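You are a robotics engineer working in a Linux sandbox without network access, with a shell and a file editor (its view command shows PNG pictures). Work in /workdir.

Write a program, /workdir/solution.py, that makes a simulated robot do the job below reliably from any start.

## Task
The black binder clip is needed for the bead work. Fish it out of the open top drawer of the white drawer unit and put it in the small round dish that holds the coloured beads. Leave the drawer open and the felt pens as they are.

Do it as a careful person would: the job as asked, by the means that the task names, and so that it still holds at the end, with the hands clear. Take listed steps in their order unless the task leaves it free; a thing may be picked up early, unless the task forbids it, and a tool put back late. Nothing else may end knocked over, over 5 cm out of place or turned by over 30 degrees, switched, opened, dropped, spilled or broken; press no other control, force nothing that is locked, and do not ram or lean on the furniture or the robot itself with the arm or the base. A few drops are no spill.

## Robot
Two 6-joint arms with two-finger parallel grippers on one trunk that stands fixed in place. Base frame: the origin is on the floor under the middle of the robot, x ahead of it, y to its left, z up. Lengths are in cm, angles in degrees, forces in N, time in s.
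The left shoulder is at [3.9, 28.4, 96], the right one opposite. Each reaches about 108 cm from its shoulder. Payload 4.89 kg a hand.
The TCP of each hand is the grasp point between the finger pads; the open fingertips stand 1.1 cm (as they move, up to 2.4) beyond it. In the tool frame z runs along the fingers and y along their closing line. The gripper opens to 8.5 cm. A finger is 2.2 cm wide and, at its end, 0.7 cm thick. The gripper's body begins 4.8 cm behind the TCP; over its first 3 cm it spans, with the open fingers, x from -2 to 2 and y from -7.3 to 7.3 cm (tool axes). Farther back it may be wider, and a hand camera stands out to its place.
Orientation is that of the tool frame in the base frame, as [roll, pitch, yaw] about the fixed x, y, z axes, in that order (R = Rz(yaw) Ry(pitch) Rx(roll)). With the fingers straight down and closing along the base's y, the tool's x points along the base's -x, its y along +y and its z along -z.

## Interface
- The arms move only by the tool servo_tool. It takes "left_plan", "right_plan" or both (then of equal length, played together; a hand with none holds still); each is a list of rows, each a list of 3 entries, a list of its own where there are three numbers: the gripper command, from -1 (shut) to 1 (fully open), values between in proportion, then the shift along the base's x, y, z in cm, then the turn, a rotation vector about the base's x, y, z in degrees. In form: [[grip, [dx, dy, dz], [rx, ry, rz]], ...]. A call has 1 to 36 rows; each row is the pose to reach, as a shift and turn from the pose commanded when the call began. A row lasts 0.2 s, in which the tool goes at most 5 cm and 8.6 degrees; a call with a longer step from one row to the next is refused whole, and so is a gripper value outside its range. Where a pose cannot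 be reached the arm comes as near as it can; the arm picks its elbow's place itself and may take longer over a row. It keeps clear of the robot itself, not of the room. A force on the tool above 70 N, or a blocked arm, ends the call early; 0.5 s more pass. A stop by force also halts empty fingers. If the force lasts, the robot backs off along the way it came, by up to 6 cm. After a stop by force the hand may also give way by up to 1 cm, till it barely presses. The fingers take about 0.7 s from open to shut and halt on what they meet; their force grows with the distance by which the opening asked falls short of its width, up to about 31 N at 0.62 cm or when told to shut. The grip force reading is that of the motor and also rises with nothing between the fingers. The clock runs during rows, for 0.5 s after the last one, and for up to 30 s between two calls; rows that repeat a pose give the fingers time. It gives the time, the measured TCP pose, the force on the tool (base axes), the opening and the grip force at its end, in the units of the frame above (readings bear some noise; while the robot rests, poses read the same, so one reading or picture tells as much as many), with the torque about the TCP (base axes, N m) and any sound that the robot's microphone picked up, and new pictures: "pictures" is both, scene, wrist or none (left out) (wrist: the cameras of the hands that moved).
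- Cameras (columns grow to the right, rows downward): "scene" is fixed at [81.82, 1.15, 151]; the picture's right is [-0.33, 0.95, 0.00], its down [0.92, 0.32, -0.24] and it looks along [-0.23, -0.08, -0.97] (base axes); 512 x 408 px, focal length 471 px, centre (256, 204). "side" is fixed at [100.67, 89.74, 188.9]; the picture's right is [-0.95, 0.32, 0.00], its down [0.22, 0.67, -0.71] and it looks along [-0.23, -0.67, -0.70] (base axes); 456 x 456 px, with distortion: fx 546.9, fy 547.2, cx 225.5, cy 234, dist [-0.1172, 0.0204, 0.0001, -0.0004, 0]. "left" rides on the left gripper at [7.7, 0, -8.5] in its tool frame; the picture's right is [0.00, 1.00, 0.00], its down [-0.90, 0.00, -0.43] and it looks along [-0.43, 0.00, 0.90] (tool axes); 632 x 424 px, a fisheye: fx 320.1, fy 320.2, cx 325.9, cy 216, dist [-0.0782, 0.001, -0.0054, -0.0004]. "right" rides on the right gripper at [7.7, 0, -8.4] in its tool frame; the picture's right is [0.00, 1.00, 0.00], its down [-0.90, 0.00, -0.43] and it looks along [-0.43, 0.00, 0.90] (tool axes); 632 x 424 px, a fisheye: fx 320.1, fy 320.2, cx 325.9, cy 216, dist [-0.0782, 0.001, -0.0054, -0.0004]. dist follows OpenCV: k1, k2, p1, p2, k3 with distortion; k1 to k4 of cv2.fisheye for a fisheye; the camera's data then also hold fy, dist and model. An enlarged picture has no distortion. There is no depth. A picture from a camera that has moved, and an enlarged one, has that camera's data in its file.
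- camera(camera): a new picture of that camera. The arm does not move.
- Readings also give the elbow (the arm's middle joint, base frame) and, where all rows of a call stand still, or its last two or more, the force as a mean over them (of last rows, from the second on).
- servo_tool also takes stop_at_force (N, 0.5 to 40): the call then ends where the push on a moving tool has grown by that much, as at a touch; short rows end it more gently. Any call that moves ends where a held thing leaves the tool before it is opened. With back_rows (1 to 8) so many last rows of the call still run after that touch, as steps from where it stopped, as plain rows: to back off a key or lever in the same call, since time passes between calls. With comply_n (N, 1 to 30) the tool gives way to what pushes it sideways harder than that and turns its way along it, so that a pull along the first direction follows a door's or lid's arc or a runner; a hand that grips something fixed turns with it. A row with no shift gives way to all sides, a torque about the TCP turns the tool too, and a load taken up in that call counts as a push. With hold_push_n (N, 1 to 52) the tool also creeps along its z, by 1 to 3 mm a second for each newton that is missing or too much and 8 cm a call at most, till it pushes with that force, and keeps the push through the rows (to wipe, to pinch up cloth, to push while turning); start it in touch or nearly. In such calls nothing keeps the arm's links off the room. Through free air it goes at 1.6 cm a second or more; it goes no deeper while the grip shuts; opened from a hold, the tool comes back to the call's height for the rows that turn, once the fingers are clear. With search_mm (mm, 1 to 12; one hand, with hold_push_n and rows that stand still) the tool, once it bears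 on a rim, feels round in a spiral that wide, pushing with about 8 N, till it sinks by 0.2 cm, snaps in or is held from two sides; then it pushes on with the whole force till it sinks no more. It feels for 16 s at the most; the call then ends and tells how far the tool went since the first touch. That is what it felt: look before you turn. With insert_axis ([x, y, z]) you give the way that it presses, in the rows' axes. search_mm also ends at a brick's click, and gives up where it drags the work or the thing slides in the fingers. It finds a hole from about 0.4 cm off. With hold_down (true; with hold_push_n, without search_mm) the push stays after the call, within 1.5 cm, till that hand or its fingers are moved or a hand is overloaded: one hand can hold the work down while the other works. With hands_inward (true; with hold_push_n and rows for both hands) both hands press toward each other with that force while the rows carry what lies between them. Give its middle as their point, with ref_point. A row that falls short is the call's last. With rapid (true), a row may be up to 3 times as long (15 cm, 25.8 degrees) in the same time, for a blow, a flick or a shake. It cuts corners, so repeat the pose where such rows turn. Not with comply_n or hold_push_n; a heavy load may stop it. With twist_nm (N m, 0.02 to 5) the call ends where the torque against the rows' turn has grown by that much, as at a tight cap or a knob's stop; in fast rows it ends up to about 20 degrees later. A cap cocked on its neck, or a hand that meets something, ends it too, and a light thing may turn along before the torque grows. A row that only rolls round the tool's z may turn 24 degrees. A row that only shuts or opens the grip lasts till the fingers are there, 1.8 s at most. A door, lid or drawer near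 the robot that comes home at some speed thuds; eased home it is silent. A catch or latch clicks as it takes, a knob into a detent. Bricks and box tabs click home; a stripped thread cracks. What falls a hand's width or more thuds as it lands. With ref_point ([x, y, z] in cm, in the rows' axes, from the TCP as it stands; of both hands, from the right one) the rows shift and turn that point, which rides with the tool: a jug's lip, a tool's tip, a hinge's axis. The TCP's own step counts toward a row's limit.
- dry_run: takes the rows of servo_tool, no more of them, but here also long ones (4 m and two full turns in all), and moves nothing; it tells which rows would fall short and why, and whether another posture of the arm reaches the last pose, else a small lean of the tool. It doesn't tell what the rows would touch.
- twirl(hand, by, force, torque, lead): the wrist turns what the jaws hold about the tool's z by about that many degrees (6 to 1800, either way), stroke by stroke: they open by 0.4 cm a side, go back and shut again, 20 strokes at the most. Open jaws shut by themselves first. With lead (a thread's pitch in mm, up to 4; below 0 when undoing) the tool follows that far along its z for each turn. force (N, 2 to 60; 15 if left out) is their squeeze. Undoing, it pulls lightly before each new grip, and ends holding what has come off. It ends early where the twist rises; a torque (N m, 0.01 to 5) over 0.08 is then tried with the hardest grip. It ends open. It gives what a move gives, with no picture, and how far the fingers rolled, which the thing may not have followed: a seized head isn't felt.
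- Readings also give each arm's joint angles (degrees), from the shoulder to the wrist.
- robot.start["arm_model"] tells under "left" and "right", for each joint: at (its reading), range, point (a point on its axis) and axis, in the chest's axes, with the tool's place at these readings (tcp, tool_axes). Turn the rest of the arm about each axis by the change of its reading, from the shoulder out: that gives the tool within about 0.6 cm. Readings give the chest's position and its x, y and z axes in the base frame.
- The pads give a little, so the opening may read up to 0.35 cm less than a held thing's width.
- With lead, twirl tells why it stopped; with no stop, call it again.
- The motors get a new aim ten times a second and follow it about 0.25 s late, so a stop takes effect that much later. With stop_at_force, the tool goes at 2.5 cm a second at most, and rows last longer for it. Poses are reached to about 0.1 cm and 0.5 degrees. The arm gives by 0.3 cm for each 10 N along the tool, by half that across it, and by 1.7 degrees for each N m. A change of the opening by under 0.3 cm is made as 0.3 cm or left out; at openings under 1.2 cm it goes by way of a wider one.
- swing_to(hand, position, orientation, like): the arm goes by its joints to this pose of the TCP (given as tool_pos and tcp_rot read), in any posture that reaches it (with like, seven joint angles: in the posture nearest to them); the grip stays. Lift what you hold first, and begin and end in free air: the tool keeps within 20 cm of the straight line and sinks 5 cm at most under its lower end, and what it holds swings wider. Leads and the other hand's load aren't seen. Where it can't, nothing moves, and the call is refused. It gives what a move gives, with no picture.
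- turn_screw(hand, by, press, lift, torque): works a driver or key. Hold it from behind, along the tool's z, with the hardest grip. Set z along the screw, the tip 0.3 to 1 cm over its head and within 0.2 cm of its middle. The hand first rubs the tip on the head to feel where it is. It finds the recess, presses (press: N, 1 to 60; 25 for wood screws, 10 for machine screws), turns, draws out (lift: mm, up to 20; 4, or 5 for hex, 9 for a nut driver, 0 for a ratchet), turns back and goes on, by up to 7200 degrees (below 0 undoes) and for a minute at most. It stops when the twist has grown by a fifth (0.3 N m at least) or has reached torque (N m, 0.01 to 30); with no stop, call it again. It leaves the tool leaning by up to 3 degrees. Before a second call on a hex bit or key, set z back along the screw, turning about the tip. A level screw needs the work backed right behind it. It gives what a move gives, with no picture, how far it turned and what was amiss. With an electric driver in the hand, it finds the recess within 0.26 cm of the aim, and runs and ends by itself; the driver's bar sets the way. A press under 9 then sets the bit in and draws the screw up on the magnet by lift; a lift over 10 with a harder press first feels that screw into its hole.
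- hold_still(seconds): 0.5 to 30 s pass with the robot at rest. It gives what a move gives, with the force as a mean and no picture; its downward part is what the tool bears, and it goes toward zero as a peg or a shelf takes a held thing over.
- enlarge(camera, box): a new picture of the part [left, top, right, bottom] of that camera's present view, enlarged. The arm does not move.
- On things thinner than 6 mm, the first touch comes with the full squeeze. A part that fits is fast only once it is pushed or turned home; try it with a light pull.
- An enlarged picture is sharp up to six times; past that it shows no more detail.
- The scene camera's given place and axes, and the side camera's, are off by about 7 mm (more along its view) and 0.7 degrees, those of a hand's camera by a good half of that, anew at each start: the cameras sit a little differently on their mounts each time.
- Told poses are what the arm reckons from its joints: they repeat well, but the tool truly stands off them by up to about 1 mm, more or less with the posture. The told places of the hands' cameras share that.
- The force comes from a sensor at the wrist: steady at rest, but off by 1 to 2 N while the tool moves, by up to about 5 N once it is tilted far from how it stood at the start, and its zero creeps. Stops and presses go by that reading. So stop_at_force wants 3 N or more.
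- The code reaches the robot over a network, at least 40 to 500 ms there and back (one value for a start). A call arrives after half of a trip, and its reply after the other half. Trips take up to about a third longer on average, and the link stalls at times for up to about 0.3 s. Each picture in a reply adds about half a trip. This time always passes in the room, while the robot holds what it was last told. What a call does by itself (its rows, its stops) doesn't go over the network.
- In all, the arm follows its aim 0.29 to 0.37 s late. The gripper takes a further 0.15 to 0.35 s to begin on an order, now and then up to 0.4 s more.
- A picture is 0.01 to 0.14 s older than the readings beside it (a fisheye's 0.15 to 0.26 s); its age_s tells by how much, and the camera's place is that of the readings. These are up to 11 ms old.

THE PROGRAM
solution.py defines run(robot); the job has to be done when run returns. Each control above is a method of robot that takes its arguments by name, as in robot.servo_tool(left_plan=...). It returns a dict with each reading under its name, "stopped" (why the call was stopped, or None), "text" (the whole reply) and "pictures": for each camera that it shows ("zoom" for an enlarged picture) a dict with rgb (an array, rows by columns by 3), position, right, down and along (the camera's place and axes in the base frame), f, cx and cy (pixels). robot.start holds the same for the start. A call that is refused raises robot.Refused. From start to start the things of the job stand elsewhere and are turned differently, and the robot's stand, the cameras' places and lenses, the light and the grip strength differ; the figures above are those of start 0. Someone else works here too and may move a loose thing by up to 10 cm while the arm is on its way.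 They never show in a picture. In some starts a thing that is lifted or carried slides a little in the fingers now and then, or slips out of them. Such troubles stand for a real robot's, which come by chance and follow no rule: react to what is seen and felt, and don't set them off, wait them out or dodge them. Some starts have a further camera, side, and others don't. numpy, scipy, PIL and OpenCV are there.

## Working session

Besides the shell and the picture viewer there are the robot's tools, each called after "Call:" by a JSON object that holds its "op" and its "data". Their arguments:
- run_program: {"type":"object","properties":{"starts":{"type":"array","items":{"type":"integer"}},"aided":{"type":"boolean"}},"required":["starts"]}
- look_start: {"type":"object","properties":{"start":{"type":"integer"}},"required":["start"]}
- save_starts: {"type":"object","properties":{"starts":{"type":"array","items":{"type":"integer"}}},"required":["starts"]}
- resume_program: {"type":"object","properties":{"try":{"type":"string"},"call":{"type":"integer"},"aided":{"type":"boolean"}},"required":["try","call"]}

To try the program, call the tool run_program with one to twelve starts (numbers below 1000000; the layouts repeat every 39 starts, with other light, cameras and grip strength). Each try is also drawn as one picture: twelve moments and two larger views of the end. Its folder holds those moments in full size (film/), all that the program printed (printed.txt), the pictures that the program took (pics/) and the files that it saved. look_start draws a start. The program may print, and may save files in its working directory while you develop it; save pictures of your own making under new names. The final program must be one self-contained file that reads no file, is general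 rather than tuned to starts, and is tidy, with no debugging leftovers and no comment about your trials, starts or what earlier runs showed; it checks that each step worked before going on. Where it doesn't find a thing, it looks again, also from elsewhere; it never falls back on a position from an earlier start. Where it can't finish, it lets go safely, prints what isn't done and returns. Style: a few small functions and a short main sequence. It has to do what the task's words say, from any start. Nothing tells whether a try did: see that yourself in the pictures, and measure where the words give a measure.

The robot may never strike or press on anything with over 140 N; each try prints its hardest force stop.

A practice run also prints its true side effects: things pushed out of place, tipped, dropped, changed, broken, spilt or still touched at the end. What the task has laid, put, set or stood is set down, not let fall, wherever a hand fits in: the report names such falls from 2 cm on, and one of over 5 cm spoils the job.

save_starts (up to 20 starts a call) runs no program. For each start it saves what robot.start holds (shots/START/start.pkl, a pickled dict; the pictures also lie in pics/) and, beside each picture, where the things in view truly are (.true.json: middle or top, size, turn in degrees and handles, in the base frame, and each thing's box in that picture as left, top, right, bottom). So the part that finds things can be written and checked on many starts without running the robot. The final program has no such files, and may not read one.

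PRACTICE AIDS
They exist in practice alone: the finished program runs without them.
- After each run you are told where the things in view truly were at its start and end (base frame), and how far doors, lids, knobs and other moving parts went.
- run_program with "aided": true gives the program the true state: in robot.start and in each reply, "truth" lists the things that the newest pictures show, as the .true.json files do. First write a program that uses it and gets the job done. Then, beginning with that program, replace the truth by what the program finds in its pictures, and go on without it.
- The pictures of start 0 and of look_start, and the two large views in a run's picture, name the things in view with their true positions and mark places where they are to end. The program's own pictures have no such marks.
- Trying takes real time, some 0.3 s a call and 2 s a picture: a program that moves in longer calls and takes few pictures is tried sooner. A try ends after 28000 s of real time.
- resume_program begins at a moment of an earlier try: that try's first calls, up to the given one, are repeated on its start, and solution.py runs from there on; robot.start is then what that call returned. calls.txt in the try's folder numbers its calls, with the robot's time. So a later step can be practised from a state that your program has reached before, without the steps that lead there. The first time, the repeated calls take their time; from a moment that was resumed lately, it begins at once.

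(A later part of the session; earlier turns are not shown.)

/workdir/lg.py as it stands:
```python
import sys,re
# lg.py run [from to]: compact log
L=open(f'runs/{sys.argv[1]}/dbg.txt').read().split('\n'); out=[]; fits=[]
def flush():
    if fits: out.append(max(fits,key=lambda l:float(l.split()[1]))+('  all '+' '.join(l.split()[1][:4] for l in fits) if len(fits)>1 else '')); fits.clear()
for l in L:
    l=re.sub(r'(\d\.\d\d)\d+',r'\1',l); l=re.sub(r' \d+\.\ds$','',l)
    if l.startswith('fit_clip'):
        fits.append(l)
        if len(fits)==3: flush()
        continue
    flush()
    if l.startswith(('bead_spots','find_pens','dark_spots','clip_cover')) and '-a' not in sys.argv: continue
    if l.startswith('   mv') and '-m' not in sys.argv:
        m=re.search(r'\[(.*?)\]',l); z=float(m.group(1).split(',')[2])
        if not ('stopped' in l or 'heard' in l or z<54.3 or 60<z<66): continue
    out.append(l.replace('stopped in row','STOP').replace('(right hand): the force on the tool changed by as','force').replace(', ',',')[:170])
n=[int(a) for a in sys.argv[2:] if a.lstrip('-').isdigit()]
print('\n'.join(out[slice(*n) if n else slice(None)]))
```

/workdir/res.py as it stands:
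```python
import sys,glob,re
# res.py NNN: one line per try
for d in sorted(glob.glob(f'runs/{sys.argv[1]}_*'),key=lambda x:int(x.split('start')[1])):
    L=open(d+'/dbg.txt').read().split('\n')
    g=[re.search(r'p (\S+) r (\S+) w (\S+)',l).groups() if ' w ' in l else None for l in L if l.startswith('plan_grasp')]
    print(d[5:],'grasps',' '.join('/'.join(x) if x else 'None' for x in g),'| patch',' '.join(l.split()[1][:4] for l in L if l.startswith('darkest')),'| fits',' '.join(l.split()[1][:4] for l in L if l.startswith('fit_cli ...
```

Call:
{"op": "run_program", "data": {"starts": [1,4,8,13,27,34,2,5,7,9], "aided": true}}

```text
start 1: the program ran to its end; ended at 78 s after 47 calls; force stops 0; side effects: none; picture: runs/017_start1/film.png
truly, at the start (base frame, cm): binder clip middle [76.2, 3.0, 49.9], turned 165.0 degrees; bead dish top [100.5, -12.6, 60.4], turned -3.0 degrees; eraser middle [90.0, 44.0, 75.6], turned -60.0 degrees; orange felt pen middle [60.8, 10.3, 49.5], turned -168.0 degrees; pink felt pen middle [57.8, 10.3, 49.5], turned -168.0 degrees; purple felt pen middle [63.8, 10.3, 49.5], turned -168.0 degrees; teal felt pen middle [66.8, 10.3, 49.5], turned -168.0 degrees; brown felt pen middle [69.8, 10.3, 49.5], turned -168.0 degrees
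truly, at the end (base frame, cm): binder clip middle [100.6, -12.7, 62.3], turned 27.0 degrees; bead dish top [100.5, -12.6, 60.4], turned -3.0 degrees; wooden bead middle [99.2, -13.5, 61.0], turned -3.0 degrees; bead dish middle [100.5, -12.6, 61.6], turned -3.0 degrees; wooden bead middle [99.3, -11.6, 61.0], turned -3.0 degrees; wooden bead middle [100.9, -14.1, 61.0], turned -3.0 degrees; wooden bead middle [101.1, -11.2, 61.0], turned -3.0 degrees; wooden bead middle [102.0, -12.7, 61.0], turned -3.0 degrees; cover of the winter sticker book middle [98.0, 14.0, 61.0], turned to -0.0 degrees (shut 0.0, open 183.0); winter sticker book middle [98.0, 14.0, 60.5], turned -86.0 degrees; brown washi tape middle [124.0, -4.0, 60.7], turned -31.0 degrees; white washi tape middle [122.0, 3.0, 60.7], turned -50.0 degrees; orange washi tape middle [124.0, 10.0, 60.7], turned -43.0 degrees; scrap of backing paper middle [76.0, 72.0, 75.1], its own corners [[74.4, 74.5, 75.2], [73.1, 72.7, 75.2], [77.6, 69.5, 75.3], [78.9, 71.3, 75.3]], 100% lying open; scrap of backing paper middle [73.5, 76.5, 75.1], its own corners [[71.5, 78.1, 75.2], [72.4, 74.2, 75.2], [75.5, 74.9, 75.1], [74.7, 78.8, 75.1]], 100% lying open; top drawer unit drawer middle [70.8, 5.0, 50.3], slid to 30.0 (shut 0.0, open 45.5)
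truly, parts that move: top drawer unit drawer slides from 0 (shut) to 455 (open) mm: 300 at the start, 300 to 300 on the way, 300 at the end; cover of the winter sticker book turns from 0 (shut) to 183 (open) degrees: -0 at the start, -0 to -0 on the way, -0 at the end; middle drawer unit drawer slides from 0 (shut) to 455 (open) mm: 0 at the start, 0 to 0 on the way, 0 at the end

start 4: the program ran to its end; ended at 202 s after 179 calls; force stops 0; side effects: none; picture: runs/017_start4/film.png
truly, at the start (base frame, cm): binder clip middle [56.4, -3.9, 49.9], turned -90.0 degrees; bead dish top [87.2, -10.0, 60.4], turned -124.0 degrees; eraser middle [90.0, 44.0, 75.6], turned -60.0 degrees; pink felt pen middle [57.8, 10.3, 49.5], turned -168.0 degrees; orange felt pen middle [60.8, 10.3, 49.5], turned -168.0 degrees; purple felt pen middle [63.8, 10.3, 49.5], turned -168.0 degrees; teal felt pen middle [66.8, 10.3, 49.5], turned -168.0 degrees; brown felt pen middle [69.8, 10.3, 49.5], turned -168.0 degrees; wooden bead middle [86.3, -11.3, 61.0], turned -124.0 degrees; pink felt pen cap middle [57.9, 5.5, 49.5], turned -170.0 degrees; orange felt pen cap middle [60.9, 5.5, 49.5], turned -170.0 degrees; wooden bead middle [85.7, -9.6, 61.0], turned -124.0 degrees; purple felt pen cap middle [63.9, 5.5, 49.5], turned -170.0 degrees
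truly, at the end (base frame, cm): binder clip middle [56.3, -3.6, 49.9], turned -91.0 degrees; bead dish top [87.2, -10.0, 60.4], turned -124.0 degrees; pink felt pen cap middle [57.9, 5.5, 49.5], turned -170.0 degrees; orange felt pen cap middle [60.9, 5.5, 49.5], turned -170.0 degrees; purple felt pen cap middle [63.9, 5.5, 49.5], turned -170.0 degrees; teal felt pen cap middle [66.9, 5.5, 49.5], turned -170.0 degrees; top drawer unit drawer middle [70.8, 5.0, 50.3], slid to 30.0 (shut 0.0, open 45.5); pink felt pen middle [57.8, 10.3, 49.5], turned -168.0 degrees; brown felt pen cap middle [69.9, 5.5, 49.5], turned -170.0 degrees; orange felt pen middle [60.8, 10.3, 49.5], turned -168.0 degrees; purple felt pen middle [63.8, 10.3, 49.5], turned -168.0 degrees; wooden bead middle [85.7, -9.6, 61.0], turned -124.0 degrees; teal felt pen middle [66.8, 10.3, 49.5], turned -168.0 degrees; wooden bead middle [86.3, -11.3, 61.0], turned -124.0 degrees; wooden bead middle [87.2, -8.5, 61.0], turned -124.0 degrees; bead dish middle [87.2, -10.0, 61.6], turned -124.0 degrees
truly, parts that move: top drawer unit drawer slides from 0 (shut) to 455 (open) mm: 300 at the start, 300 to 300 on the way, 300 at the end; cover of the winter sticker book turns from 0 (shut) to 183 (open) degrees: -0 at the start, -0 to -0 on the way, -0 at the end
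Setback: the dish is no longer where it was seen.
Setback: the dish is no longer where it was seen.
Setback: the dish is no longer where it was seen.
Setback: the dish is no longer where it was seen.
Setback: the dish is no longer where it was seen.
Setback: the dish is no longer where it was seen.
Setback: the dish is no longer where it was seen.
Setback: the dish is no longer where it was seen.
Setback: the dish is no longer where it was seen.
Setback: the dish is no longer where it was seen.
Not done: the clip was not seen to lie in the dish.

start 8: the program ran to its end; ended at 60 s after 45 calls; force stops 0; side effects: none; picture: runs/017_start8/film.png
truly, at the start (base frame, cm): binder clip middle [76.1, -3.5, 49.9], turned -22.0 degrees; bead dish top [89.1, -3.7, 60.4], turned -47.0 degrees; eraser middle [90.0, 44.0, 75.6], turned -60.0 degrees; sticky notes middle [101.0, 43.0, 75.5], turned -82.0 degrees; planner cover middle [95.0, 58.4, 76.6], turned to -0.0 degrees (shut 0.0, open 178.0); disc-bound planner middle [95.0, 59.3, 76.0], turned -90.0 degrees; scrap of backing paper middle [76.0, 72.0, 75.1], its own corners [[74.4, 74.5, 75.2], [73.1, 72.7, 75.2], [77.6, 69.5, 75.3], [78.9, 71.3, 75.3]], 100% lying open; cover of the winter sticker book middle [98.0, 14.0, 61.0], turned to -0.0 degrees (shut 0.0, open 183.0); winter sticker book middle [98.0, 14.0, 60.5], turned -86.0 degrees; brown felt pen middle [69.8, 10.3, 49.5], turned -168.0 degrees; teal felt pen middle [66.8, 10.3, 49.5], turned -168.0 degrees; purple felt pen middle [63.8, 10.3, 49.5], turned -168.0 degrees; orange felt pen middle [60.8, 10.3, 49.5], turned -168.0 degrees; wooden bead middle [88.3, -5.1, 61.0], turned -47.0 degrees; pink felt pen middle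 [57.8, 10.3, 49.5], turned -168.0 degrees; wooden bead middle [87.6, -3.4, 61.0], turned -47.0 degrees
truly, at the end (base frame, cm): binder clip middle [89.0, -3.8, 62.3], turned -57.0 degrees; bead dish top [89.1, -3.7, 60.4], turned -47.0 degrees; bead dish middle [89.1, -3.7, 61.6], turned -47.0 degrees; wooden bead middle [88.2, -5.1, 61.1], turned -48.0 degrees; wooden bead middle [87.6, -3.4, 61.0], turned -47.0 degrees; wooden bead middle [88.9, -2.2, 61.0], turned -47.0 degrees; wooden bead middle [90.1, -4.9, 61.0], turned -47.0 degrees; wooden bead middle [90.5, -3.1, 61.0], turned -47.0 degrees; cover of the winter sticker book middle [98.0, 14.0, 61.0], turned to -0.0 degrees (shut 0.0, open 183.0); winter sticker book middle [98.0, 14.0, 60.5], turned -86.0 degrees; top drawer unit drawer middle [70.8, 5.0, 50.3], slid to 30.0 (shut 0.0, open 45.5); brown felt pen cap middle [69.9, 5.5, 49.5], turned -170.0 degrees; teal felt pen cap middle [66.9, 5.5, 49.5], turned -170.0 degrees; brown felt pen middle [69.8, 10.3, 49.5], turned -168.0 degrees; purple felt pen cap middle [63.9, 5.5, 49.5], turned -170.0 degrees; teal felt pen middle [66.8, 10.3, 49.5], turned -168.0 degrees
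truly, parts that move: planner cover turns from 0 (shut) to 178 (open) degrees: -0 at the start, -0 to -0 on the way, -0 at the end; cover of the winter sticker book turns from 0 (shut) to 183 (open) degrees: -0 at the start, -0 to -0 on the way, -0 at the end; top drawer unit drawer slides from 0 (shut) to 455 (open) mm: 300 at the start, 300 to 300 on the way, 300 at the end

start 13: the program ran to its end; ended at 113 s after 71 calls; force stops 0; side effects: none; picture: runs/017_start13/film.png
truly, at the start (base frame, cm): binder clip middle [54.7, -4.1, 49.9], turned -28.0 degrees; bead dish top [85.4, -11.4, 60.4], turned -114.0 degrees; eraser middle [85.0, 44.0, 75.6], turned -60.0 degrees; sticky notes middle [96.0, 43.0, 75.5], turned -82.0 degrees; cover of the winter sticker book middle [93.0, 14.0, 61.0], turned to -0.0 degrees (shut 0.0, open 183.0); winter sticker book middle [93.0, 14.0, 60.5], turned -86.0 degrees; planner cover middle [90.0, 58.4, 76.6], turned to -0.0 degrees (shut 0.0, open 178.0); brown felt pen middle [64.8, 10.3, 49.5], turned -168.0 degrees; disc-bound planner middle [90.0, 59.3, 76.0], turned -90.0 degrees; teal felt pen middle [61.8, 10.3, 49.5], turned -168.0 degrees; top drawer unit drawer middle [65.8, 5.0, 50.3], slid to 30.0 (shut 0.0, open 45.5); purple felt pen middle [58.8, 10.3, 49.5], turned -168.0 degrees; brown felt pen cap middle [64.9, 5.5, 49.5], turned -170.0 degrees; wooden bead middle [85.1, -9.9, 61.0], turned -114.0 degrees; red pen cap middle [106.9, 50.5, 75.9], turned -170.0 degrees; teal felt pen cap middle [61.9, 5.5, 49.5], turned -170.0 degrees
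truly, at the end (base frame, cm): binder clip middle [85.3, -11.1, 62.3], turned 12.0 degrees; bead dish top [85.4, -11.4, 60.4], turned -114.0 degrees; bead dish middle [85.4, -11.4, 61.6], turned -114.0 degrees; wooden bead middle [86.7, -10.6, 61.0], turned -114.0 degrees; wooden bead middle [86.6, -12.5, 61.0], turned -114.0 degrees; wooden bead middle [85.1, -10.0, 61.0], turned -114.0 degrees; wooden bead middle [84.8, -12.8, 61.0], turned -114.0 degrees; wooden bead middle [83.9, -11.3, 61.0], turned -114.0 degrees; cover of the winter sticker book middle [93.0, 14.0, 61.0], turned to -0.0 degrees (shut 0.0, open 183.0); winter sticker book middle [93.0, 14.0, 60.5], turned -86.0 degrees; brown washi tape middle [119.0, -4.0, 60.7], turned -31.0 degrees; white washi tape middle [117.0, 3.0, 60.7], turned -50.0 degrees; top drawer unit drawer middle [65.8, 5.0, 50.3], slid to 30.0 (shut 0.0, open 45.5); brown felt pen cap middle [64.9, 5.5, 49.5], turned -170.0 degrees; orange washi tape middle [119.0, 10.0, 60.7], turned -43.0 degrees; teal felt pen cap middle [61.9, 5.5, 49.5], turned -170.0 degrees
truly, parts that move: cover of the winter sticker book turns from 0 (shut) to 183 (open) degrees: -0 at the start, -0 to -0 on the way, -0 at the end; planner cover turns from 0 (shut) to 178 (open) degrees: -0 at the start, -0 to -0 on the way, -0 at the end; top drawer unit drawer slides from 0 (shut) to 455 (open) mm: 300 at the start, 300 to 300 on the way, 300 at the end
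Setback: stopped in row 10 (right hand): the held thing left the tool; the commanded pose is now the measured one.

start 27: the program ran to its end; ended at 171 s after 177 calls; force stops 0; side effects: none; picture: runs/017_start27/film.png
truly, at the start (base frame, cm): binder clip middle [58.9, -3.5, 49.9], turned -147.0 degrees; bead dish top [83.7, -8.1, 60.4], turned -85.0 degrees; wooden bead middle [83.8, -9.7, 61.0], turned -85.0 degrees; wooden bead middle [82.3, -8.7, 61.0], turned -85.0 degrees; bead dish middle [83.7, -8.1, 61.6], turned -85.0 degrees; wooden bead middle [85.2, -8.5, 61.0], turned -85.0 degrees; wooden bead middle [82.7, -6.9, 61.0], turned -85.0 degrees; wooden bead middle [84.5, -6.8, 61.0], turned -85.0 degrees; pink felt pen middle [57.8, 10.3, 49.5], turned -168.0 degrees; orange felt pen middle [60.8, 10.3, 49.5], turned -168.0 degrees
truly, at the end (base frame, cm): binder clip middle [82.8, -7.8, 64.1], turned 94.0 degrees; bead dish top [84.2, -7.4, 60.4], turned -86.0 degrees; bead dish middle [84.2, -7.4, 61.6], turned -86.0 degrees; wooden bead middle [84.9, -6.1, 61.0], turned -86.0 degrees; wooden bead middle [85.7, -7.8, 61.0], turned -87.0 degrees; wooden bead middle [83.2, -6.2, 61.0], turned -86.0 degrees; wooden bead middle [84.3, -9.0, 61.0], turned -87.0 degrees; wooden bead middle [82.7, -8.0, 61.0], turned -87.0 degrees; cover of the winter sticker book middle [98.0, 14.0, 61.0], turned to -0.0 degrees (shut 0.0, open 183.0); winter sticker book middle [98.0, 14.0, 60.5], turned -86.0 degrees; top drawer unit drawer middle [70.8, 5.0, 50.3], slid to 30.0 (shut 0.0, open 45.5); brown felt pen cap middle [69.9, 5.5, 49.5], turned -170.0 degrees; teal felt pen cap middle [66.9, 5.5, 49.5], turned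 -170.0 degrees; brown felt pen middle [69.8, 10.3, 49.5], turned -168.0 degrees; purple felt pen cap middle [63.9, 5.5, 49.5], turned -170.0 degrees; teal felt pen middle [66.8, 10.3, 49.5], turned -168.0 degrees
truly, parts that move: top drawer unit drawer slides from 0 (shut) to 455 (open) mm: 300 at the start, 300 to 300 on the way, 300 at the end; cover of the winter sticker book turns from 0 (shut) to 183 (open) degrees: -0 at the start, -0 to -0 on the way, -0 at the end
Setback: the dish is no longer where it was seen.
Setback: the dish is no longer where it was seen.
Setback: the dish is no longer where it was seen.
Setback: the dish is no longer where it was seen.
Setback: the dish is no longer where it was seen.
Setback: the dish is no longer where it was seen.
Setback: stopped in row 2 (right hand): the held thing left the tool; the commanded pose is now the measured one.

start 34: the program ran to its end; ended at 97 s after 73 calls; force stops 0; side effects: none; picture: runs/017_start34/film.png
truly, at the start (base frame, cm): binder clip middle [71.2, -8.0, 49.9], turned 117.0 degrees; bead dish top [88.4, 0.3, 60.4], turned 93.0 degrees; eraser middle [90.0, 44.0, 75.6], turned -60.0 degrees; cover of the winter sticker book middle [98.0, 14.0, 61.0], turned to -0.0 degrees (shut 0.0, open 183.0); sticky notes middle [101.0, 43.0, 75.5], turned -82.0 degrees; wooden bead middle [88.3, 1.8, 61.0], turned 93.0 degrees; winter sticker book middle [98.0, 14.0, 60.5], turned -86.0 degrees; wooden bead middle [86.9, 0.7, 61.0], turned 93.0 degrees; bead dish middle [88.4, 0.3, 61.6], turned 93.0 degrees; wooden bead middle [89.9, 0.8, 61.0], turned 93.0 degrees; wooden bead middle [87.5, -1.0, 61.0], turned 93.0 degrees; wooden bead middle [89.4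, -0.9, 61.0], turned 93.0 degrees; brown felt pen middle [69.8, 10.3, 49.5], turned -168.0 degrees; teal felt pen middle [66.8, 10.3, 49.5], turned -168.0 degrees; top drawer unit drawer middle [70.8, 5.0, 50.3], slid to 30.0 (shut 0.0, open 45.5); purple felt pen middle [63.8, 10.3, 49.5], turned -168.0 degrees
truly, at the end (base frame, cm): binder clip middle [88.4, 0.6, 62.3], turned -61.0 degrees; bead dish top [88.4, 0.3, 60.4], turned 93.0 degrees; bead dish middle [88.4, 0.3, 61.6], turned 93.0 degrees; wooden bead middle [86.8, 0.6, 61.1], turned 93.0 degrees; wooden bead middle [87.5, -1.0, 61.0], turned 93.0 degrees; wooden bead middle [89.4, -0.9, 61.0], turned 93.0 degrees; wooden bead middle [88.3, 1.8, 61.0], turned 93.0 degrees; wooden bead middle [89.9, 0.8, 61.0], turned 93.0 degrees; cover of the winter sticker book middle [98.0, 14.0, 61.0], turned to -0.0 degrees (shut 0.0, open 183.0); winter sticker book middle [98.0, 14.0, 60.5], turned -86.0 degrees; top drawer unit drawer middle [70.8, 5.0, 50.3], slid to 30.0 (shut 0.0, open 45.5); brown felt pen cap middle [69.9, 5.5, 49.5], turned -170.0 degrees; teal felt pen cap middle [66.9, 5.5, 49.5], turned -170.0 degrees; brown felt pen middle [69.8, 10.3, 49.5], turned -168.0 degrees; teal felt pen middle [66.8, 10.3, 49.5], turned -168.0 degrees; purple felt pen cap middle [63.9, 5.5, 49.5], turned -170.0 degrees
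truly, parts that move: cover of the winter sticker book turns from 0 (shut) to 183 (open) degrees: -0 at the start, -0 to -0 on the way, -0 at the end; top drawer unit drawer slides from 0 (shut) to 455 (open) mm: 300 at the start, 300 to 300 on the way, 300 at the end
Setback: the dish is no longer where it was seen.

start 2: the program ran to its end; ended at 57 s after 46 calls; force stops 0; side effects: none; picture: runs/017_start2/film.png
truly, at the start (base frame, cm): binder clip middle [65.5, -3.7, 49.9], turned 87.0 degrees; bead dish top [87.0, -7.7, 60.4], turned -166.0 degrees; eraser middle [90.0, 44.0, 75.6], turned -60.0 degrees; sticky notes middle [101.0, 43.0, 75.5], turned -82.0 degrees; planner cover middle [95.0, 58.4, 76.6], turned to -0.0 degrees (shut 0.0, open 178.0); disc-bound planner middle [95.0, 59.3, 76.0], turned -90.0 degrees; cover of the winter sticker book middle [98.0, 14.0, 61.0], turned to -0.0 degrees (shut 0.0, open 183.0); winter sticker book middle [98.0, 14.0, 60.5], turned -86.0 degrees; brown felt pen middle [69.8, 10.3, 49.5], turned -168.0 degrees; teal felt pen middle [66.8, 10.3, 49.5], turned -168.0 degrees; purple felt pen middle [63.8, 10.3, 49.5], turned -168.0 degrees; orange felt pen middle [60.8, 10.3, 49.5], turned -168.0 degrees; scrap of backing paper middle [76.0, 72.0, 75.1], its own corners [[74.4, 74.5, 75.2], [73.1, 72.7, 75.2], [77.6, 69.5, 75.3], [78.9, 71.3, 75.3]], 100% lying open; pink felt pen middle [57.8, 10.3, 49.5], turned -168.0 degrees; top drawer unit drawer middle [70.8, 5.0, 50.3], slid to 30.0 (shut 0.0, open 45.5); brown felt pen cap middle [69.9, 5.5, 49.5], turned -170.0 degrees
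truly, at the end (base frame, cm): binder clip middle [86.9, -7.4, 62.3], turned 82.0 degrees; bead dish top [87.0, -7.7, 60.4], turned -166.0 degrees; bead dish middle [87.0, -7.7, 61.6], turned -166.0 degrees; wooden bead middle [88.0, -6.5, 61.0], turned -166.0 degrees; wooden bead middle [88.4, -8.3, 61.0], turned -166.0 degrees; wooden bead middle [86.2, -6.4, 61.0], turned -166.0 degrees; wooden bead middle [86.9, -9.3, 61.0], turned -166.0 degrees; wooden bead middle [85.5, -8.1, 61.0], turned -166.0 degrees; cover of the winter sticker book middle [98.0, 14.0, 61.0], turned to -0.0 degrees (shut 0.0, open 183.0); winter sticker book middle [98.0, 14.0, 60.5], turned -86.0 degrees; top drawer unit drawer middle [70.8, 5.0, 50.3], slid to 30.0 (shut 0.0, open 45.5); brown felt pen cap middle [69.9, 5.5, 49.5], turned -170.0 degrees; teal felt pen cap middle [66.9, 5.5, 49.5], turned -170.0 degrees; white washi tape middle [122.0, 3.0, 60.7], turned -50.0 degrees; brown washi tape middle [124.0, -4.0, 60.7], turned -31.0 degrees; brown felt pen middle [69.8, 10.3, 49.5], turned -168.0 degrees
truly, parts that move: planner cover turns from 0 (shut) to 178 (open) degrees: -0 at the start, -0 to -0 on the way, -0 at the end; cover of the winter sticker book turns from 0 (shut) to 183 (open) degrees: -0 at the start, -0 to -0 on the way, -0 at the end; top drawer unit drawer slides from 0 (shut) to 455 (open) mm: 300 at the start, 300 to 300 on the way, 300 at the end

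start 5: the program ran to its end; ended at 182 s after 173 calls; force stops 0; side effects: none; picture: runs/017_start5/film.png
truly, at the start (base frame, cm): binder clip middle [77.3, -8.3, 49.9], turned -143.0 degrees; bead dish top [94.5, -8.2, 60.4], turned 153.0 degrees; orange felt pen middle [65.8, 10.3, 49.5], turned -168.0 degrees; purple felt pen middle [68.8, 10.3, 49.5], turned -168.0 degrees; pink felt pen middle [62.8, 10.3, 49.5], turned -168.0 degrees; teal felt pen middle [71.8, 10.3, 49.5], turned -168.0 degrees; brown felt pen middle [74.8, 10.3, 49.5], turned -168.0 degrees; orange felt pen cap middle [65.9, 5.5, 49.5], turned -170.0 degrees; purple felt pen cap middle [68.9, 5.5, 49.5], turned -170.0 degrees; pink felt pen cap middle [62.9, 5.5, 49.5], turned -170.0 degrees; teal felt pen cap middle [71.9, 5.5, 49.5], turned -170.0 degrees; eraser middle [95.0, 44.0, 75.6], turned -60.0 degrees; top drawer unit drawer middle [75.8, 5.0, 50.3], slid to 30.0 (shut 0.0, open 45.5); brown felt pen cap middle [74.9, 5.5, 49.5], turned -170.0 degrees; cover of the winter sticker book middle [103.0, 14.0, 61.0], turned to -0.0 degrees (shut 0.0, open 183.0); winter sticker book middle [103.0, 14.0, 60.5], turned -86.0 degrees
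truly, at the end (base frame, cm): binder clip middle [77.4, -8.2, 49.9], turned -142.0 degrees; bead dish top [94.2, -8.4, 60.4], turned 152.0 degrees; wooden bead middle [92.8, -7.6, 61.0], turned 152.0 degrees; wooden bead middle [93.1, -9.4, 61.0], turned 152.0 degrees; wooden bead middle [94.4, -6.8, 61.0], turned 152.0 degrees; bead dish middle [94.2, -8.4, 61.6], turned 152.0 degrees; top drawer unit drawer middle [75.8, 5.0, 50.3], slid to 30.0 (shut 0.0, open 45.5); teal felt pen cap middle [71.9, 5.5, 49.5], turned -170.0 degrees; purple felt pen cap middle [68.9, 5.5, 49.5], turned -170.0 degrees; brown felt pen cap middle [74.9, 5.5, 49.5], turned -170.0 degrees; wooden bead middle [94.9, -9.7, 61.0], turned 152.0 degrees; orange felt pen cap middle [65.9, 5.5, 49.5], turned -170.0 degrees; wooden bead middle [95.7, -8.1, 61.0], turned 152.0 degrees; pink felt pen cap middle [62.9, 5.5, 49.5], turned -170.0 degrees; teal felt pen middle [71.8, 10.3, 49.5], turned -168.0 degrees; purple felt pen middle [68.8, 10.3, 49.5], turned -168.0 degrees
truly, parts that move: top drawer unit drawer slides from 0 (shut) to 455 (open) mm: 300 at the start, 300 to 300 on the way, 300 at the end; cover of the winter sticker book turns from 0 (shut) to 183 (open) degrees: -0 at the start, -0 to -0 on the way, -0 at the end
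Setback: the dish is no longer where it was seen.
Setback: the dish is no longer where it was seen.
Setback: the dish is no longer where it was seen.
Setback: the dish is no longer where it was seen.
Setback: the dish is no longer where it was seen.
Setback: the dish is no longer where it was seen.
Setback: the dish is no longer where it was seen.
Setback: the dish is no longer where it was seen.
Setback: the dish is no longer where it was seen.
Setback: the dish is no longer where it was seen.
Not done: the clip was not seen to lie in the dish.

start 7: the program ran to its end; ended at 68 s after 52 calls; force stops 0; side effects: none; picture: runs/017_start7/film.png
truly, at the start (base frame, cm): binder clip middle [64.9, -5.5, 49.9], turned -49.0 degrees; bead dish top [89.8, -6.1, 60.4], turned 126.0 degrees; pink felt pen middle [62.8, 10.3, 49.5], turned -168.0 degrees; orange felt pen middle [65.8, 10.3, 49.5], turned -168.0 degrees; purple felt pen middle [68.8, 10.3, 49.5], turned -168.0 degrees; eraser middle [95.0, 44.0, 75.6], turned -60.0 degrees; teal felt pen middle [71.8, 10.3, 49.5], turned -168.0 degrees; wooden bead middle [88.3, -6.6, 61.0], turned 126.0 degrees; wooden bead middle [89.8, -7.6, 61.0], turned 126.0 degrees; brown felt pen middle [74.8, 10.3, 49.5], turned -168.0 degrees; pink felt pen cap middle [62.9, 5.5, 49.5], turned -170.0 degrees; bead dish middle [89.8, -6.1, 61.6], turned 126.0 degrees; orange felt pen cap middle [65.9, 5.5, 49.5], turned -170.0 degrees; purple felt pen cap middle [68.9, 5.5, 49.5], turned -170.0 degrees; wooden bead middle [88.9, -4.8, 61.0], turned 126.0 degrees; wooden bead middle [91.3, -6.6, 61.0], turned 126.0 degrees
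truly, at the end (base frame, cm): binder clip middle [90.0, -5.8, 62.3], turned 23.0 degrees; bead dish top [89.8, -6.1, 60.4], turned 125.0 degrees; bead dish middle [89.8, -6.1, 61.6], turned 125.0 degrees; wooden bead middle [88.3, -6.6, 61.0], turned 125.0 degrees; wooden bead middle [89.8, -7.7, 61.0], turned 125.0 degrees; wooden bead middle [88.9, -4.8, 61.0], turned 125.0 degrees; wooden bead middle [91.3, -6.6, 61.0], turned 125.0 degrees; wooden bead middle [90.7, -4.9, 61.0], turned 125.0 degrees; cover of the winter sticker book middle [103.0, 14.0, 61.0], turned to -0.0 degrees (shut 0.0, open 183.0); winter sticker book middle [103.0, 14.0, 60.5], turned -86.0 degrees; top drawer unit drawer middle [75.8, 5.0, 50.3], slid to 30.0 (shut 0.0, open 45.5); brown felt pen cap middle [74.9, 5.5, 49.5], turned -170.0 degrees; teal felt pen cap middle [71.9, 5.5, 49.5], turned -170.0 degrees; brown felt pen middle [74.8, 10.3, 49.5], turned -168.0 degrees; purple felt pen cap middle [68.9, 5.5, 49.5], turned -170.0 degrees; teal felt pen middle [71.8, 10.3, 49.5], turned -168.0 degrees
truly, parts that move: top drawer unit drawer slides from 0 (shut) to 455 (open) mm: 300 at the start, 300 to 300 on the way, 300 at the end; cover of the winter sticker book turns from 0 (shut) to 183 (open) degrees: -0 at the start, -0 to -0 on the way, -0 at the end

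start 9: the program ran to its end; ended at 69 s after 46 calls; force stops 0; side effects: none; picture: runs/017_start9/film.png
truly, at the start (base frame, cm): binder clip middle [68.9, -9.5, 49.9], turned -158.0 degrees; bead dish top [80.9, -12.7, 60.4], turned 28.0 degrees; eraser middle [85.0, 39.0, 75.6], turned -60.0 degrees; wooden bead middle [80.2, -14.1, 61.0], turned 28.0 degrees; wooden bead middle [82.0, -13.8, 61.0], turned 28.0 degrees; wooden bead middle [79.4, -12.5, 61.0], turned 28.0 degrees; bead dish middle [80.9, -12.7, 61.6], turned 28.0 degrees; wooden bead middle [82.3, -12.0, 61.0], turned 28.0 degrees; wooden bead middle [80.6, -11.2, 61.0], turned 28.0 degrees; orange felt pen middle [55.8, 5.3, 49.5], turned -168.0 degrees; purple felt pen middle [58.8, 5.3, 49.5], turned -168.0 degrees
truly, at the end (base frame, cm): binder clip middle [80.7, -12.8, 62.3], turned -137.0 degrees; bead dish top [80.8, -12.7, 60.4], turned 28.0 degrees; bead dish middle [80.8, -12.7, 61.6], turned 28.0 degrees; wooden bead middle [82.2, -12.0, 61.0], turned 28.0 degrees; wooden bead middle [81.9, -13.8, 61.0], turned 28.0 degrees; wooden bead middle [80.6, -11.2, 61.0], turned 28.0 degrees; wooden bead middle [80.2, -14.1, 61.0], turned 28.0 degrees; wooden bead middle [79.3, -12.5, 61.0], turned 28.0 degrees; cover of the winter sticker book middle [93.0, 9.0, 61.0], turned to -0.0 degrees (shut 0.0, open 183.0); winter sticker book middle [93.0, 9.0, 60.5], turned -86.0 degrees; top drawer unit drawer middle [65.8, 0.0, 50.3], slid to 30.0 (shut 0.0, open 45.5); brown felt pen cap middle [64.9, 0.5, 49.5], turned -170.0 degrees; teal felt pen cap middle [61.9, 0.5, 49.5], turned -170.0 degrees; brown felt pen middle [64.8, 5.3, 49.5], turned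 -168.0 degrees; purple felt pen cap middle [58.9, 0.5, 49.5], turned -170.0 degrees; white washi tape middle [117.0, -2.0, 60.7], turned -50.0 degrees
truly, parts that move: top drawer unit drawer slides from 0 (shut) to 455 (open) mm: 300 at the start, 300 to 300 on the way, 300 at the end; cover of the winter sticker book turns from 0 (shut) to 183 (open) degrees: -0 at the start, -0 to -0 on the way, -0 at the end
```

```bash
cd /workdir && python3 res.py 017; for s in 4 5 27; do echo == $s; python3 lg.py 017_start$s 2 34; done; echo; python3 lg.py 017_start27 -16 999
```

```text
017_start1 grasps 0/0/2.07 | patch  | fits 0.68 | stops 0 | slide 0
017_start2 grasps 0/0/3.2 | patch  | fits 0.73 | stops 0 | slide 0
017_start4 grasps 0/0/1.3 | patch  | fits  | stops 0 | slide 0
017_start5 grasps -26/0/3.2 | patch  | fits  | stops 0 | slide 0
017_start7 grasps 18/0/3.2 | patch  | fits 0.70 | stops 0 | slide 0
017_start8 grasps 0/0/2.07 | patch  | fits 0.68 | stops 0 | slide 0
017_start9 grasps 26/0/3.2 | patch  | fits 0.76 | stops 0 | slide 0
017_start13 grasps 0/0/1.3 0/0/3.2 | patch  | fits 0.70 | stops 0 | slide 0
017_start27 grasps 0/0/1.3 -34/0/1.3 | patch 0.27 | fits 0.34 | stops 0 | slide 0
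017_start34 grasps 0/0/2.07 | patch  | fits 0.70 | stops 0 | slide 0
== 4
fit_rim 0.83 [87.13,-9.89,60.0,0.0]
fit_clip 0.18 on_its_en [84.09, 21.99, 49.0, -26.0] | true [54.68, -3.9, 49.9] -90.0 0  all 0.17 0.15 0.18
fit_clip 0.17 flat [84.09, -10.01, 49.0, -25.0] | true [54.68, -3.9, 49.9] -90.0 0  all 0.17 0.17 0.17
fit_clip 0.18 on_its_en [83.64, -6.81, 49.0, -169.0] | true [54.68, -3.9, 49.9] -90.0 0  all 0.15 0.15 0.18
fit_clip 0.66 flat [54.42, -3.86, 49.0, -91.0] | true [54.68, -3.9, 49.9] -90.0 0  all 0.66 0.58 0.44
plan_grasp [57.22,-3.91,51.58] h 179 p 0 r 0 w 1.3 op 2.5 gap 1.95 c 2.3
fit_clip 0.81 flat [54.47, -3.51, 49.0, -89.0] | true [54.68, -3.9, 49.9] -90.0 0
   mv t 44.8 [57.32,-3.55,51.6] w 2.53 F [0.1,0.2,-0.2] 
   mv t 46.8 [57.32,-3.56,51.6] w 1.43 F [0.0,0.4,-0.6] 
plan_release [88.4,-10.22,64.26] 171.59 [0.01,0.1]
fit_rim 0.43 [86.98,-9.64,60.0,0.0]
   mv t 60.1 [88.25,-9.95,64.29] w 1.43 F [0.3,0.5,-0.4] 
fit_rim 0.14 [88.38,-10.39,60.0,0.0]
PRINT Setback: the dish is no longer where it was seen.
fit_rim 0.62 [87.13,-9.94,60.0,0.0]
plan_release [85.96,-10.43,64.26] 21.56 [0.04,-0.09]
fit_rim 0.43 [87.28,-9.99,60.0,0.0]
   mv t 77.0 [86.1,-10.5,64.22] w 1.43 F [0.3,0.0,-0.2] 
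fit_rim 0.18 [87.23,-11.14,60.0,0.0]
PRINT Setback: the dish is no longer where it was seen.
fit_rim 0.62 [87.13,-9.94,60.0,0.0]
plan_release [85.96,-10.43,64.26] 21.56 [0.04,-0.09]
fit_rim 0.41 [87.33,-9.94,60.0,0.0]
   mv t 89.2 [86.17,-10.44,64.25] w 1.43 F [0.5,0.3,0.0] 
fit_rim 0.20 [87.23,-11.14,60.0,0.0]
PRINT Setback: the dish is no longer where it was seen.
fit_rim 0.62 [87.13,-9.94,60.0,0.0]
plan_release [85.96,-10.43,64.26] 21.56 [0.04,-0.09]
fit_rim 0.43 [87.33,-9.99,60.0,0.0]
   mv t 102.0 [86.18,-10.57,64.25] w 1.43 F [0.3,-0.1,-0.1] 
fit_rim 0.20 [87.03,-10.84,60.0,0.0]
PRINT Setback: the dish is no longer where it was seen.
== 5
fit_rim 0.81 [94.72,-8.2,60.0,0.0]
fit_clip 0.18 on_its_ba [88.0, 19.86, 49.0, 90.0] | true [76.26, -6.93, 49.9] -143.0 0  all 0.17 0.18 0.15
fit_clip 0.85 flat [76.5, -7.09, 49.0, -142.0] | true [76.26, -6.93, 49.9] -143.0 0  all 0.85 0.50 0.34
plan_grasp [76.12,-6.6,51.73] h -52 p -26 r 0 w 3.2 op 4.4 gap 1.7 c 1.01
fit_clip 0.60 flat [76.9, -7.54, 49.0, -144.0] | true [76.26, -6.93, 49.9] -143.0 0
   mv t 36.2 [76.53,-6.97,51.78] w 4.44 F [0.0,-0.4,-1.1] 
   mv t 38.4 [76.51,-6.97,51.77] w 3.18 F [-0.6,-1.1,-0.6] 
plan_release [93.53,-7.09,64.87] -39.14 [-15.28,12.91]
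fit_rim 0.58 [94.47,-8.05,60.0,0.0]
   mv t 50.0 [93.28,-6.95,64.83] w 3.18 F [0.1,-1.1,-0.2] 
fit_rim 0.20 [94.42,-8.3,60.0,0.0]
PRINT Setback: the dish is no longer where it was seen.
fit_rim 0.58 [94.77,-8.0,60.0,0.0]
plan_release [93.52,-9.03,64.8] 40.96 [-15.35,-12.83]
fit_rim 0.58 [94.42,-8.15,60.0,0.0]
   mv t 63.3 [93.1,-9.17,64.75] w 3.18 F [0.1,0.4,1.0] 
fit_rim 0.18 [94.27,-7.75,60.0,0.0]
PRINT Setback: the dish is no longer where it was seen.
fit_rim 0.57 [94.52,-7.95,60.0,0.0]
plan_release [93.27,-8.98,64.8] 41.04 [-15.33,-12.85]
fit_rim 0.52 [94.32,-8.15,60.0,0.0]
   mv t 75.3 [93.09,-9.14,64.79] w 3.18 F [-0.1,0.4,0.6] 
fit_rim 0.18 [94.27,-7.8,60.0,0.0]
PRINT Setback: the dish is no longer where it was seen.
fit_rim 0.57 [94.67,-8.0,60.0,0.0]
plan_release [93.42,-9.03,64.8] 40.98 [-15.34,-12.84]
fit_rim 0.57 [94.32,-8.2,60.0,0.0]
   mv t 87.1 [93.08,-9.21,64.78] w 3.18 F [-0.3,0.9,0.7] 
fit_rim 0.18 [94.32,-7.85,60.0,0.0]
PRINT Setback: the dish is no longer where it was seen.
fit_rim 0.57 [94.52,-8.0,60.0,0.0]
plan_release [93.27,-9.03,64.8] 41.01 [-15.33,-12.84]
== 27
fit_rim 0.76 [83.78,-8.1,60.0,0.0]
fit_clip 0.18 on_its_ba [83.13, 20.16, 49.0, 91.0] | true [57.96, -2.06, 49.9] -147.0 0  all 0.17 0.18 0.17
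fit_clip 0.75 flat [58.08, -2.04, 49.0, -146.0] | true [57.96, -2.06, 49.9] -147.0 0  all 0.75 0.46 0.43
plan_grasp [59.98,-4.86,51.58] h 124 p 0 r 0 w 1.3 op 2.5 gap 1.41 c 2.48
fit_clip 0.75 flat [58.08, -1.99, 49.0, -147.0] | true [57.96, -2.06, 49.9] -147.0 0
   mv t 35.3 [60.03,-4.77,51.63] w 2.48 F [-0.1,-0.3,0.6] 
   mv t 37.4 [60.03,-4.77,51.63] w 1.44 F [0.1,0.0,0.9] 
plan_release [84.68,-9.33,64.69] 123.54 [-2.76,4.17]
fit_rim 0.40 [83.88,-8.1,60.0,0.0]
   mv t 49.3 [84.81,-9.38,64.72] w 1.44 F [0.0,-0.4,0.4] 
fit_rim 0.17 [84.68,-8.6,60.0,0.0]
PRINT Setback: the dish is no longer where it was seen.
fit_rim 0.61 [83.78,-8.15,60.0,0.0]
plan_release [82.33,-8.69,64.69] 23.5 [4.59,1.99]
fit_rim 0.36 [83.93,-7.95,60.0,0.0]
   mv t 62.9 [82.52,-8.48,64.64] w 1.44 F [-0.1,-0.7,0.3] 
fit_rim 0.18 [82.83,-7.5,60.0,0.0]
PRINT Setback: the dish is no longer where it was seen.
fit_rim 0.58 [83.93,-8.0,60.0,0.0]
plan_release [82.48,-8.54,64.69] 23.56 [4.58,2.0]
fit_rim 0.36 [83.98,-7.7,60.0,0.0]
   mv t 73.6 [82.5,-8.25,64.71] w 1.44 F [0.0,-0.5,0.6] 
fit_rim 0.20 [82.83,-7.5,60.0,0.0]
PRINT Setback: the dish is no longer where it was seen.
fit_rim 0.60 [83.98,-7.85,60.0,0.0]
plan_release [82.54,-8.39,64.69] 23.64 [4.58,2.0]
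fit_rim 0.34 [84.08,-7.6,60.0,0.0]
   mv t 84.2 [82.62,-8.13,64.74] w 1.44 F [0.1,-0.2,0.2] 
fit_rim 0.18 [83.38,-7.55,60.0,0.0]
PRINT Setback: the dish is no longer where it was seen.
fit_rim 0.60 [84.08,-7.7,60.0,0.0]
plan_release [82.64,-8.25,64.69] 23.7 [4.58,2.01]

fit_clip 0.34 on_its_en [67.77, 22.41, 49.0, -8.0] | true [93.11, -4.55, 62.5] 95.0 97  all 0.17 0.05 0.34
fit_clip 0.25 flat [88.18, 20.91, 49.0, 88.0] | true [93.11, -4.55, 62.5] 95.0 97  all 0.25 0.23 0.14
fit_clip 0.17 on_its_en [86.23, 21.41, 49.0, 89.0] | true [93.11, -4.55, 62.5] 95.0 97  all 0.15 0.14 0.17
fit_clip 0.28 on_its_ba [88.38, -9.64, 49.0, 90.0] | true [93.11, -4.55, 62.5] 95.0 97  all 0.25 0.28 0.20
fit_clip 0.74 on_its_ba [91.28, -4.6, 60.0, 95.0] | true [93.11, -4.55, 62.5] 95.0 97  all 0.57 0.74 0.25
plan_grasp [90.68,-4.66,65.12] h 365 p -34 r 0 w 1.3 op 2.5 gap 1.51 c 2.35
fit_clip 0.77 on_its_ba [91.68, -4.55, 60.0, 106.0] | true [93.11, -4.55, 62.5] 95.0 97
   mv t 148.2 [91.02,-4.59,65.12] w 2.52 F [-0.8,0.3,1.0] 
   mv t 150.3 [91.02,-4.59,65.13] w 1.44 F [-0.9,0.3,1.6] 
plan_release [82.23,-7.95,66.84] 3.83 [-34.92,-2.34]
fit_rim 0.64 [84.48,-7.3,60.0,0.0]
fit_rim 0.56 [84.43,-7.3,60.0,0.0]
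fit_rim 0.87 [84.28,-7.4,60.0,0.0]
fit_clip 0.34 flat [83.68, -9.45, 61.4, -22.0] | true [84.52, -7.68, 64.1] 94.0 97
darkest_patch 0.27
```

```bash
cd /workdir && cat t12.py; cat t13.py
```

```text
import pickle,glob,sys,numpy as np,cv2
from sol import *
def dishviews(pat):
  out=[]
  for f in sorted(sum([glob.glob(f'runs/{p}*/views.pkl') for p in pat],[])):
    L=pickle.load(open(f,'rb')); seen=set()
    for n,v,a,r,T in L:
        if n=='fit_rim' and r[0]>0.35 and a[1]>2:
            c=T.get('binder clip'); inn=bool(c and c['centre'][2]>60 and np.linalg.norm(np.array(c['centre'][:2])-r[1][:2])<4)
            if inn in seen or (c and c['centre'][2]>64): continue
            seen.add(inn); out.append((f[5:-10],inn,dict(v,rgb=v['rgb'].astype(np.float32)),r[1],c))
  return out
if __name__=='__main__':
  ims=[]
  for f,inn,v,d,c in dishviews(sys.argv[1:]):
    im,_=plan_view(v,d[:3]+[0,0,2.5],5.5,0.05); im=np.nan_to_num(im).astype(np.uint8)[...,::-1].copy()
    sc,cl=fit_clip(v,Clip(d+[0,0,1.4,0],'flat'),2.2,180)
    cv2.putText(im,f+' %d %.2f %.2f'%(inn,sc,darkest_patch(v,d)),(3,12),0,.4,(0,0,255),1); ims.append(im)
  while len(ims)%6: ims.append(0*ims[0])
  cv2.imwrite('m.png',np.vstack([np.hstack(ims[i:i+6]) for i in range(0,len(ims),6)]))
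import pickle,glob,sys,numpy as np,cv2
from sol import *
from t9 import draw
# t13.py run idx...: best fit_clip views with overlay
ims=[]
for arg in sys.argv[1:]:
    run,idx=arg.split(':'); L=[x for x in pickle.load(open(f'runs/{run}/views.pkl','rb')) if x[0]=='fit_clip' and x[3][1][1]=='flat' and x[3][0]>0.3]
    for i in idx.split(','):
        n,v,a,r,T=L[int(i)]; v=dict(v,rgb=v['rgb'].astype(np.float32))
        im=np.nan_to_num(255*(v['rgb']/255)**.6).astype(np.uint8)[...,::-1].copy(); im=draw(v,Clip(*r[1]),im=im)
        s=440/max(im.shape[:2]); im=cv2.resize(im,None,fx=s,fy=s,interpolation=cv2.INTER_AREA); o=np.zeros((440,440,3),np.uint8); o[:im.shape[0],:im.shape[1]]=im
        cv2.putText(o,f'{run} {i} {r[0]:.2f} '+str(to_local(v['position'],r[1][0]).round()),(3,12),0,.45,(0,255,255),1); ims.append(o)
        c=T.get('binder clip')
print(c)
while len(ims)%3: ims.append(0*ims[0])
cv2.imwrite('m.png',np.vstack([np.hstack(ims[i:i+3]) for i in range(0,len(ims),3)]))
```

```bash
cd /workdir && python3 lg.py 017_start13 6 99 -m | head -50; echo; python3 lg.py 017_start27 0 999 -m | grep -n -B12 -A3 "left the tool" | head -40; echo;  python3 lg.py 017_start34 6 99
```

```text
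fit_clip 0.20 on_its_en [78.92, -9.31, 49.0, -25.0] | true [53.89, -5.62, 49.9] -28.0 0  all 0.18 0.18 0.20
fit_clip 0.18 on_its_en [78.72, -6.61, 49.0, -170.0] | true [53.89, -5.62, 49.9] -28.0 0  all 0.17 0.15 0.18
fit_clip 0.17 on_its_en [78.67, -4.66, 49.0, -169.0] | true [53.89, -5.62, 49.9] -28.0 0  all 0.14 0.15 0.17
   mv t 32.1 [60.32,5.04,76.0] w 8.52 F [-0.4,0.1,0.1] 
fit_clip 0.70 flat [53.87, -5.51, 49.0, -28.0] | true [53.89, -5.62, 49.9] -28.0 0  all 0.70 0.25 0.30
plan_grasp [55.19,-3.04,51.58] h 62 p 0 r 0 w 1.3 op 2.5 gap 1.62 c 1.91
   mv t 38.9 [55.19,-2.96,68.53] w 8.52 F [-1.1,0.1,0.8] 
   mv t 41.0 [55.17,-3.05,57.58] w 8.52 F [-1.2,1.0,0.4] 
fit_clip 0.75 flat [54.02, -5.26, 49.0, -29.0] | true [53.89, -5.62, 49.9] -28.0 0
   mv t 44.4 [55.17,-3.06,57.59] w 2.48 F [-1.3,0.7,0.8] 
   mv t 46.2 [55.32,-2.78,54.55] w 2.48 F [-1.0,0.2,1.5] 
   mv t 48.5 [55.36,-2.79,51.61] w 2.48 F [-1.1,0.7,1.1] 
   mv t 50.6 [55.36,-2.8,51.61] w 1.44 F [-1.1,0.7,1.5] 
   mv t 53.2 [55.26,-2.76,68.42] w 0.0 F [-1.8,0.6,0.0] STOP 10 (right hand): the held thing left the tool; the comm
PRINT Setback: STOP 10 (right hand): the held thing left the tool; the commanded pose is now the measured one.
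   mv t 56.0 [55.26,-2.77,68.42] w 8.52 F [-1.5,0.6,0.1] 
   mv t 59.4 [87.04,-10.76,70.43] w 8.52 F [-0.7,0.4,-0.4] 
fit_rim 0.85 [85.5,-11.29,60.0,0.0]
   mv t 63.5 [65.35,2.09,75.93] w 8.52 F [-0.8,0.4,0.3] 
fit_clip 0.76 flat [58.58, -1.11, 49.0, -2.0] | true [58.64, -1.32, 49.9] -2.0 0  all 0.76 0.52 0.5
plan_grasp [58.59,-0.81,51.49] h 88 p 0 r 0 w 3.2 op 4.4 gap 2.44 c 0.17
   mv t 71.2 [58.54,-0.78,68.51] w 8.52 F [-0.2,1.1,0.2] 
   mv t 73.4 [58.59,-0.78,57.5] w 8.52 F [-1.8,0.8,0.8] 
fit_clip 0.74 flat [58.68, -0.86, 49.0, -2.0] | true [58.64, -1.32, 49.9] -2.0 0
   mv t 76.8 [58.6,-0.78,57.52] w 4.44 F [-1.5,0.8,0.7] 
   mv t 78.5 [58.7,-0.59,54.44] w 4.44 F [-0.7,0.3,1.1] 
   mv t 80.8 [58.76,-0.6,51.51] w 4.44 F [-1.4,0.7,0.6] 
   mv t 83.2 [58.76,-0.6,51.53] w 3.2 F [-1.3,0.6,0.5] 
   mv t 86.1 [58.66,-0.6,68.51] w 3.2 F [-1.3,0.6,-0.2] 
plan_release [85.61,-12.01,64.7] 101.13 [-2.03,9.79]
   mv t 90.4 [85.45,-11.37,68.48] w 3.2 F [-0.3,0.5,-0.1] 
   mv t 91.7 [85.61,-11.97,68.26] w 3.2 F [-1.1,0.8,1.2] 
fit_rim 0.40 [85.45,-11.09,60.0,0.0]
   mv t 94.2 [85.6,-11.86,67.15] w 3.2 F [-0.9,0.6,0.6] 
   mv t 97.2 [85.53,-11.74,64.8] w 3.2 F [-0.7,0.5,2.6] 
fit_rim 0.36 [85.45,-11.14,60.0,0.0]
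   mv t 100.2 [85.57,-11.74,64.71] w 3.88 F [-0.4,-0.3,0.5] 
   mv t 102.3 [85.45,-11.27,67.66] w 3.88 F [-0.9,-0.3,-0.3] 
   mv t 103.6 [85.39,-11.11,68.48] w 3.88 F [-0.8,-0.5,0.3] 
   mv t 106.2 [85.39,-11.1,68.48] w 8.52 F [-0.5,-0.4,0.3] 
   mv t 110.2 [87.17,-10.72,70.44] w 8.52 F [-2.1,-0.1,0.4] 
fit_rim 0.83 [85.5,-11.34,60.0,0.0]
fit_clip 0.70 flat [85.95, -12.44, 61.4, 13.0] | true [85.66, -12.78, 62.3] 12.0 1
   mv t 113.2 [87.13,-10.7,80.53] w 8.52 F [-1.9,0.7,-0.1] 


70-   mv t 96.2 [83.13,-7.93,68.42] w 1.44 F [0.4,-0.1,-0.4] 
71-   mv t 97.3 [85.6,-6.99,70.37] w 1.44 F [-0.3,0.1,-0.1] 
72-fit_rim 0.60 [84.18,-7.55,60.0,0.0]
73-plan_release [82.74,-8.1,64.69] 23.77 [4.58,2.02]
74-   mv t 99.6 [83.05,-8.02,68.51] w 1.44 F [0.5,0.4,-0.2] 
75-   mv t 100.7 [82.7,-8.1,68.2] w 1.44 F [0.5,-0.3,-0.5] 
76-fit_rim 0.34 [84.33,-7.3,60.0,0.0]
77-   mv t 102.2 [82.98,-7.82,67.17] w 1.44 F [0.5,-0.5,0.2] 
78-   mv t 104.9 [82.88,-7.87,64.79] w 1.44 F [0.0,-0.1,1.6] 
79-fit_rim 0.20 [83.33,-6.65,60.0,0.0]
80-PRINT Setback: the dish is no longer where it was seen.
81-   mv t 106.5 [83.12,-7.74,68.41] w 1.44 F [0.0,-0.3,-0.5] 
82:   mv t 107.6 [85.66,-6.89,70.43] w 0.0 F [-0.3,-0.3,0.0] STOP 2 (right hand): the held thing left the tool; the comma
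83:PRINT Setback: STOP 2 (right hand): the held thing left the tool; the commanded pose is now the measured one.
84-   mv t 110.1 [85.66,-6.89,70.43] w 8.53 F [-0.4,-0.2,-0.2] 
85-   mv t 111.3 [85.74,-6.81,70.46] w 8.53 F [-0.8,-0.1,0.1] 
86-fit_rim 0.81 [84.28,-7.4,60.0,0.0]

   mv t 38.9 [71.66,-5.58,51.62] w 3.28 F [0.2,-0.7,0.3] 
   mv t 41.1 [71.65,-5.58,51.63] w 2.27 F [0.2,0.0,0.7] 
plan_release [89.67,1.42,65.31] -92.82 [-1.04,-14.97]
fit_rim 0.31 [88.89,0.96,60.0,0.0]
   mv t 54.4 [90.18,2.05,65.48] w 2.27 F [-0.1,-0.4,2.9] 
fit_rim 0.23 [89.14,1.16,60.0,0.0]
PRINT Setback: the dish is no longer where it was seen.
fit_rim 0.37 [88.49,0.31,60.0,0.0]
fit_rim 0.34 [88.54,0.26,60.0,0.0]
fit_rim 0.34 [88.54,0.21,60.0,0.0]
fit_rim 0.34 [88.59,0.16,60.0,0.0]
fit_rim 0.68 [88.44,0.41,60.0,0.0]
plan_release [87.89,-1.29,65.32] 117.22 [-6.6,13.48]
fit_rim 0.36 [88.64,0.31,60.0,0.0]
   mv t 83.1 [88.07,-1.39,65.28] w 2.24 F [-0.1,-0.3,0.2] 
fit_rim 0.27 [88.64,0.21,60.0,0.0]
   mv t 85.9 [88.07,-1.39,65.28] w 2.88 F [-0.3,-0.5,0.1] 
fit_rim 0.87 [88.49,0.31,60.0,0.0]
fit_clip 0.70 flat [87.24, -0.14, 61.4, -60.0] | true [86.9, -0.23, 62.3] -61.0 1
```

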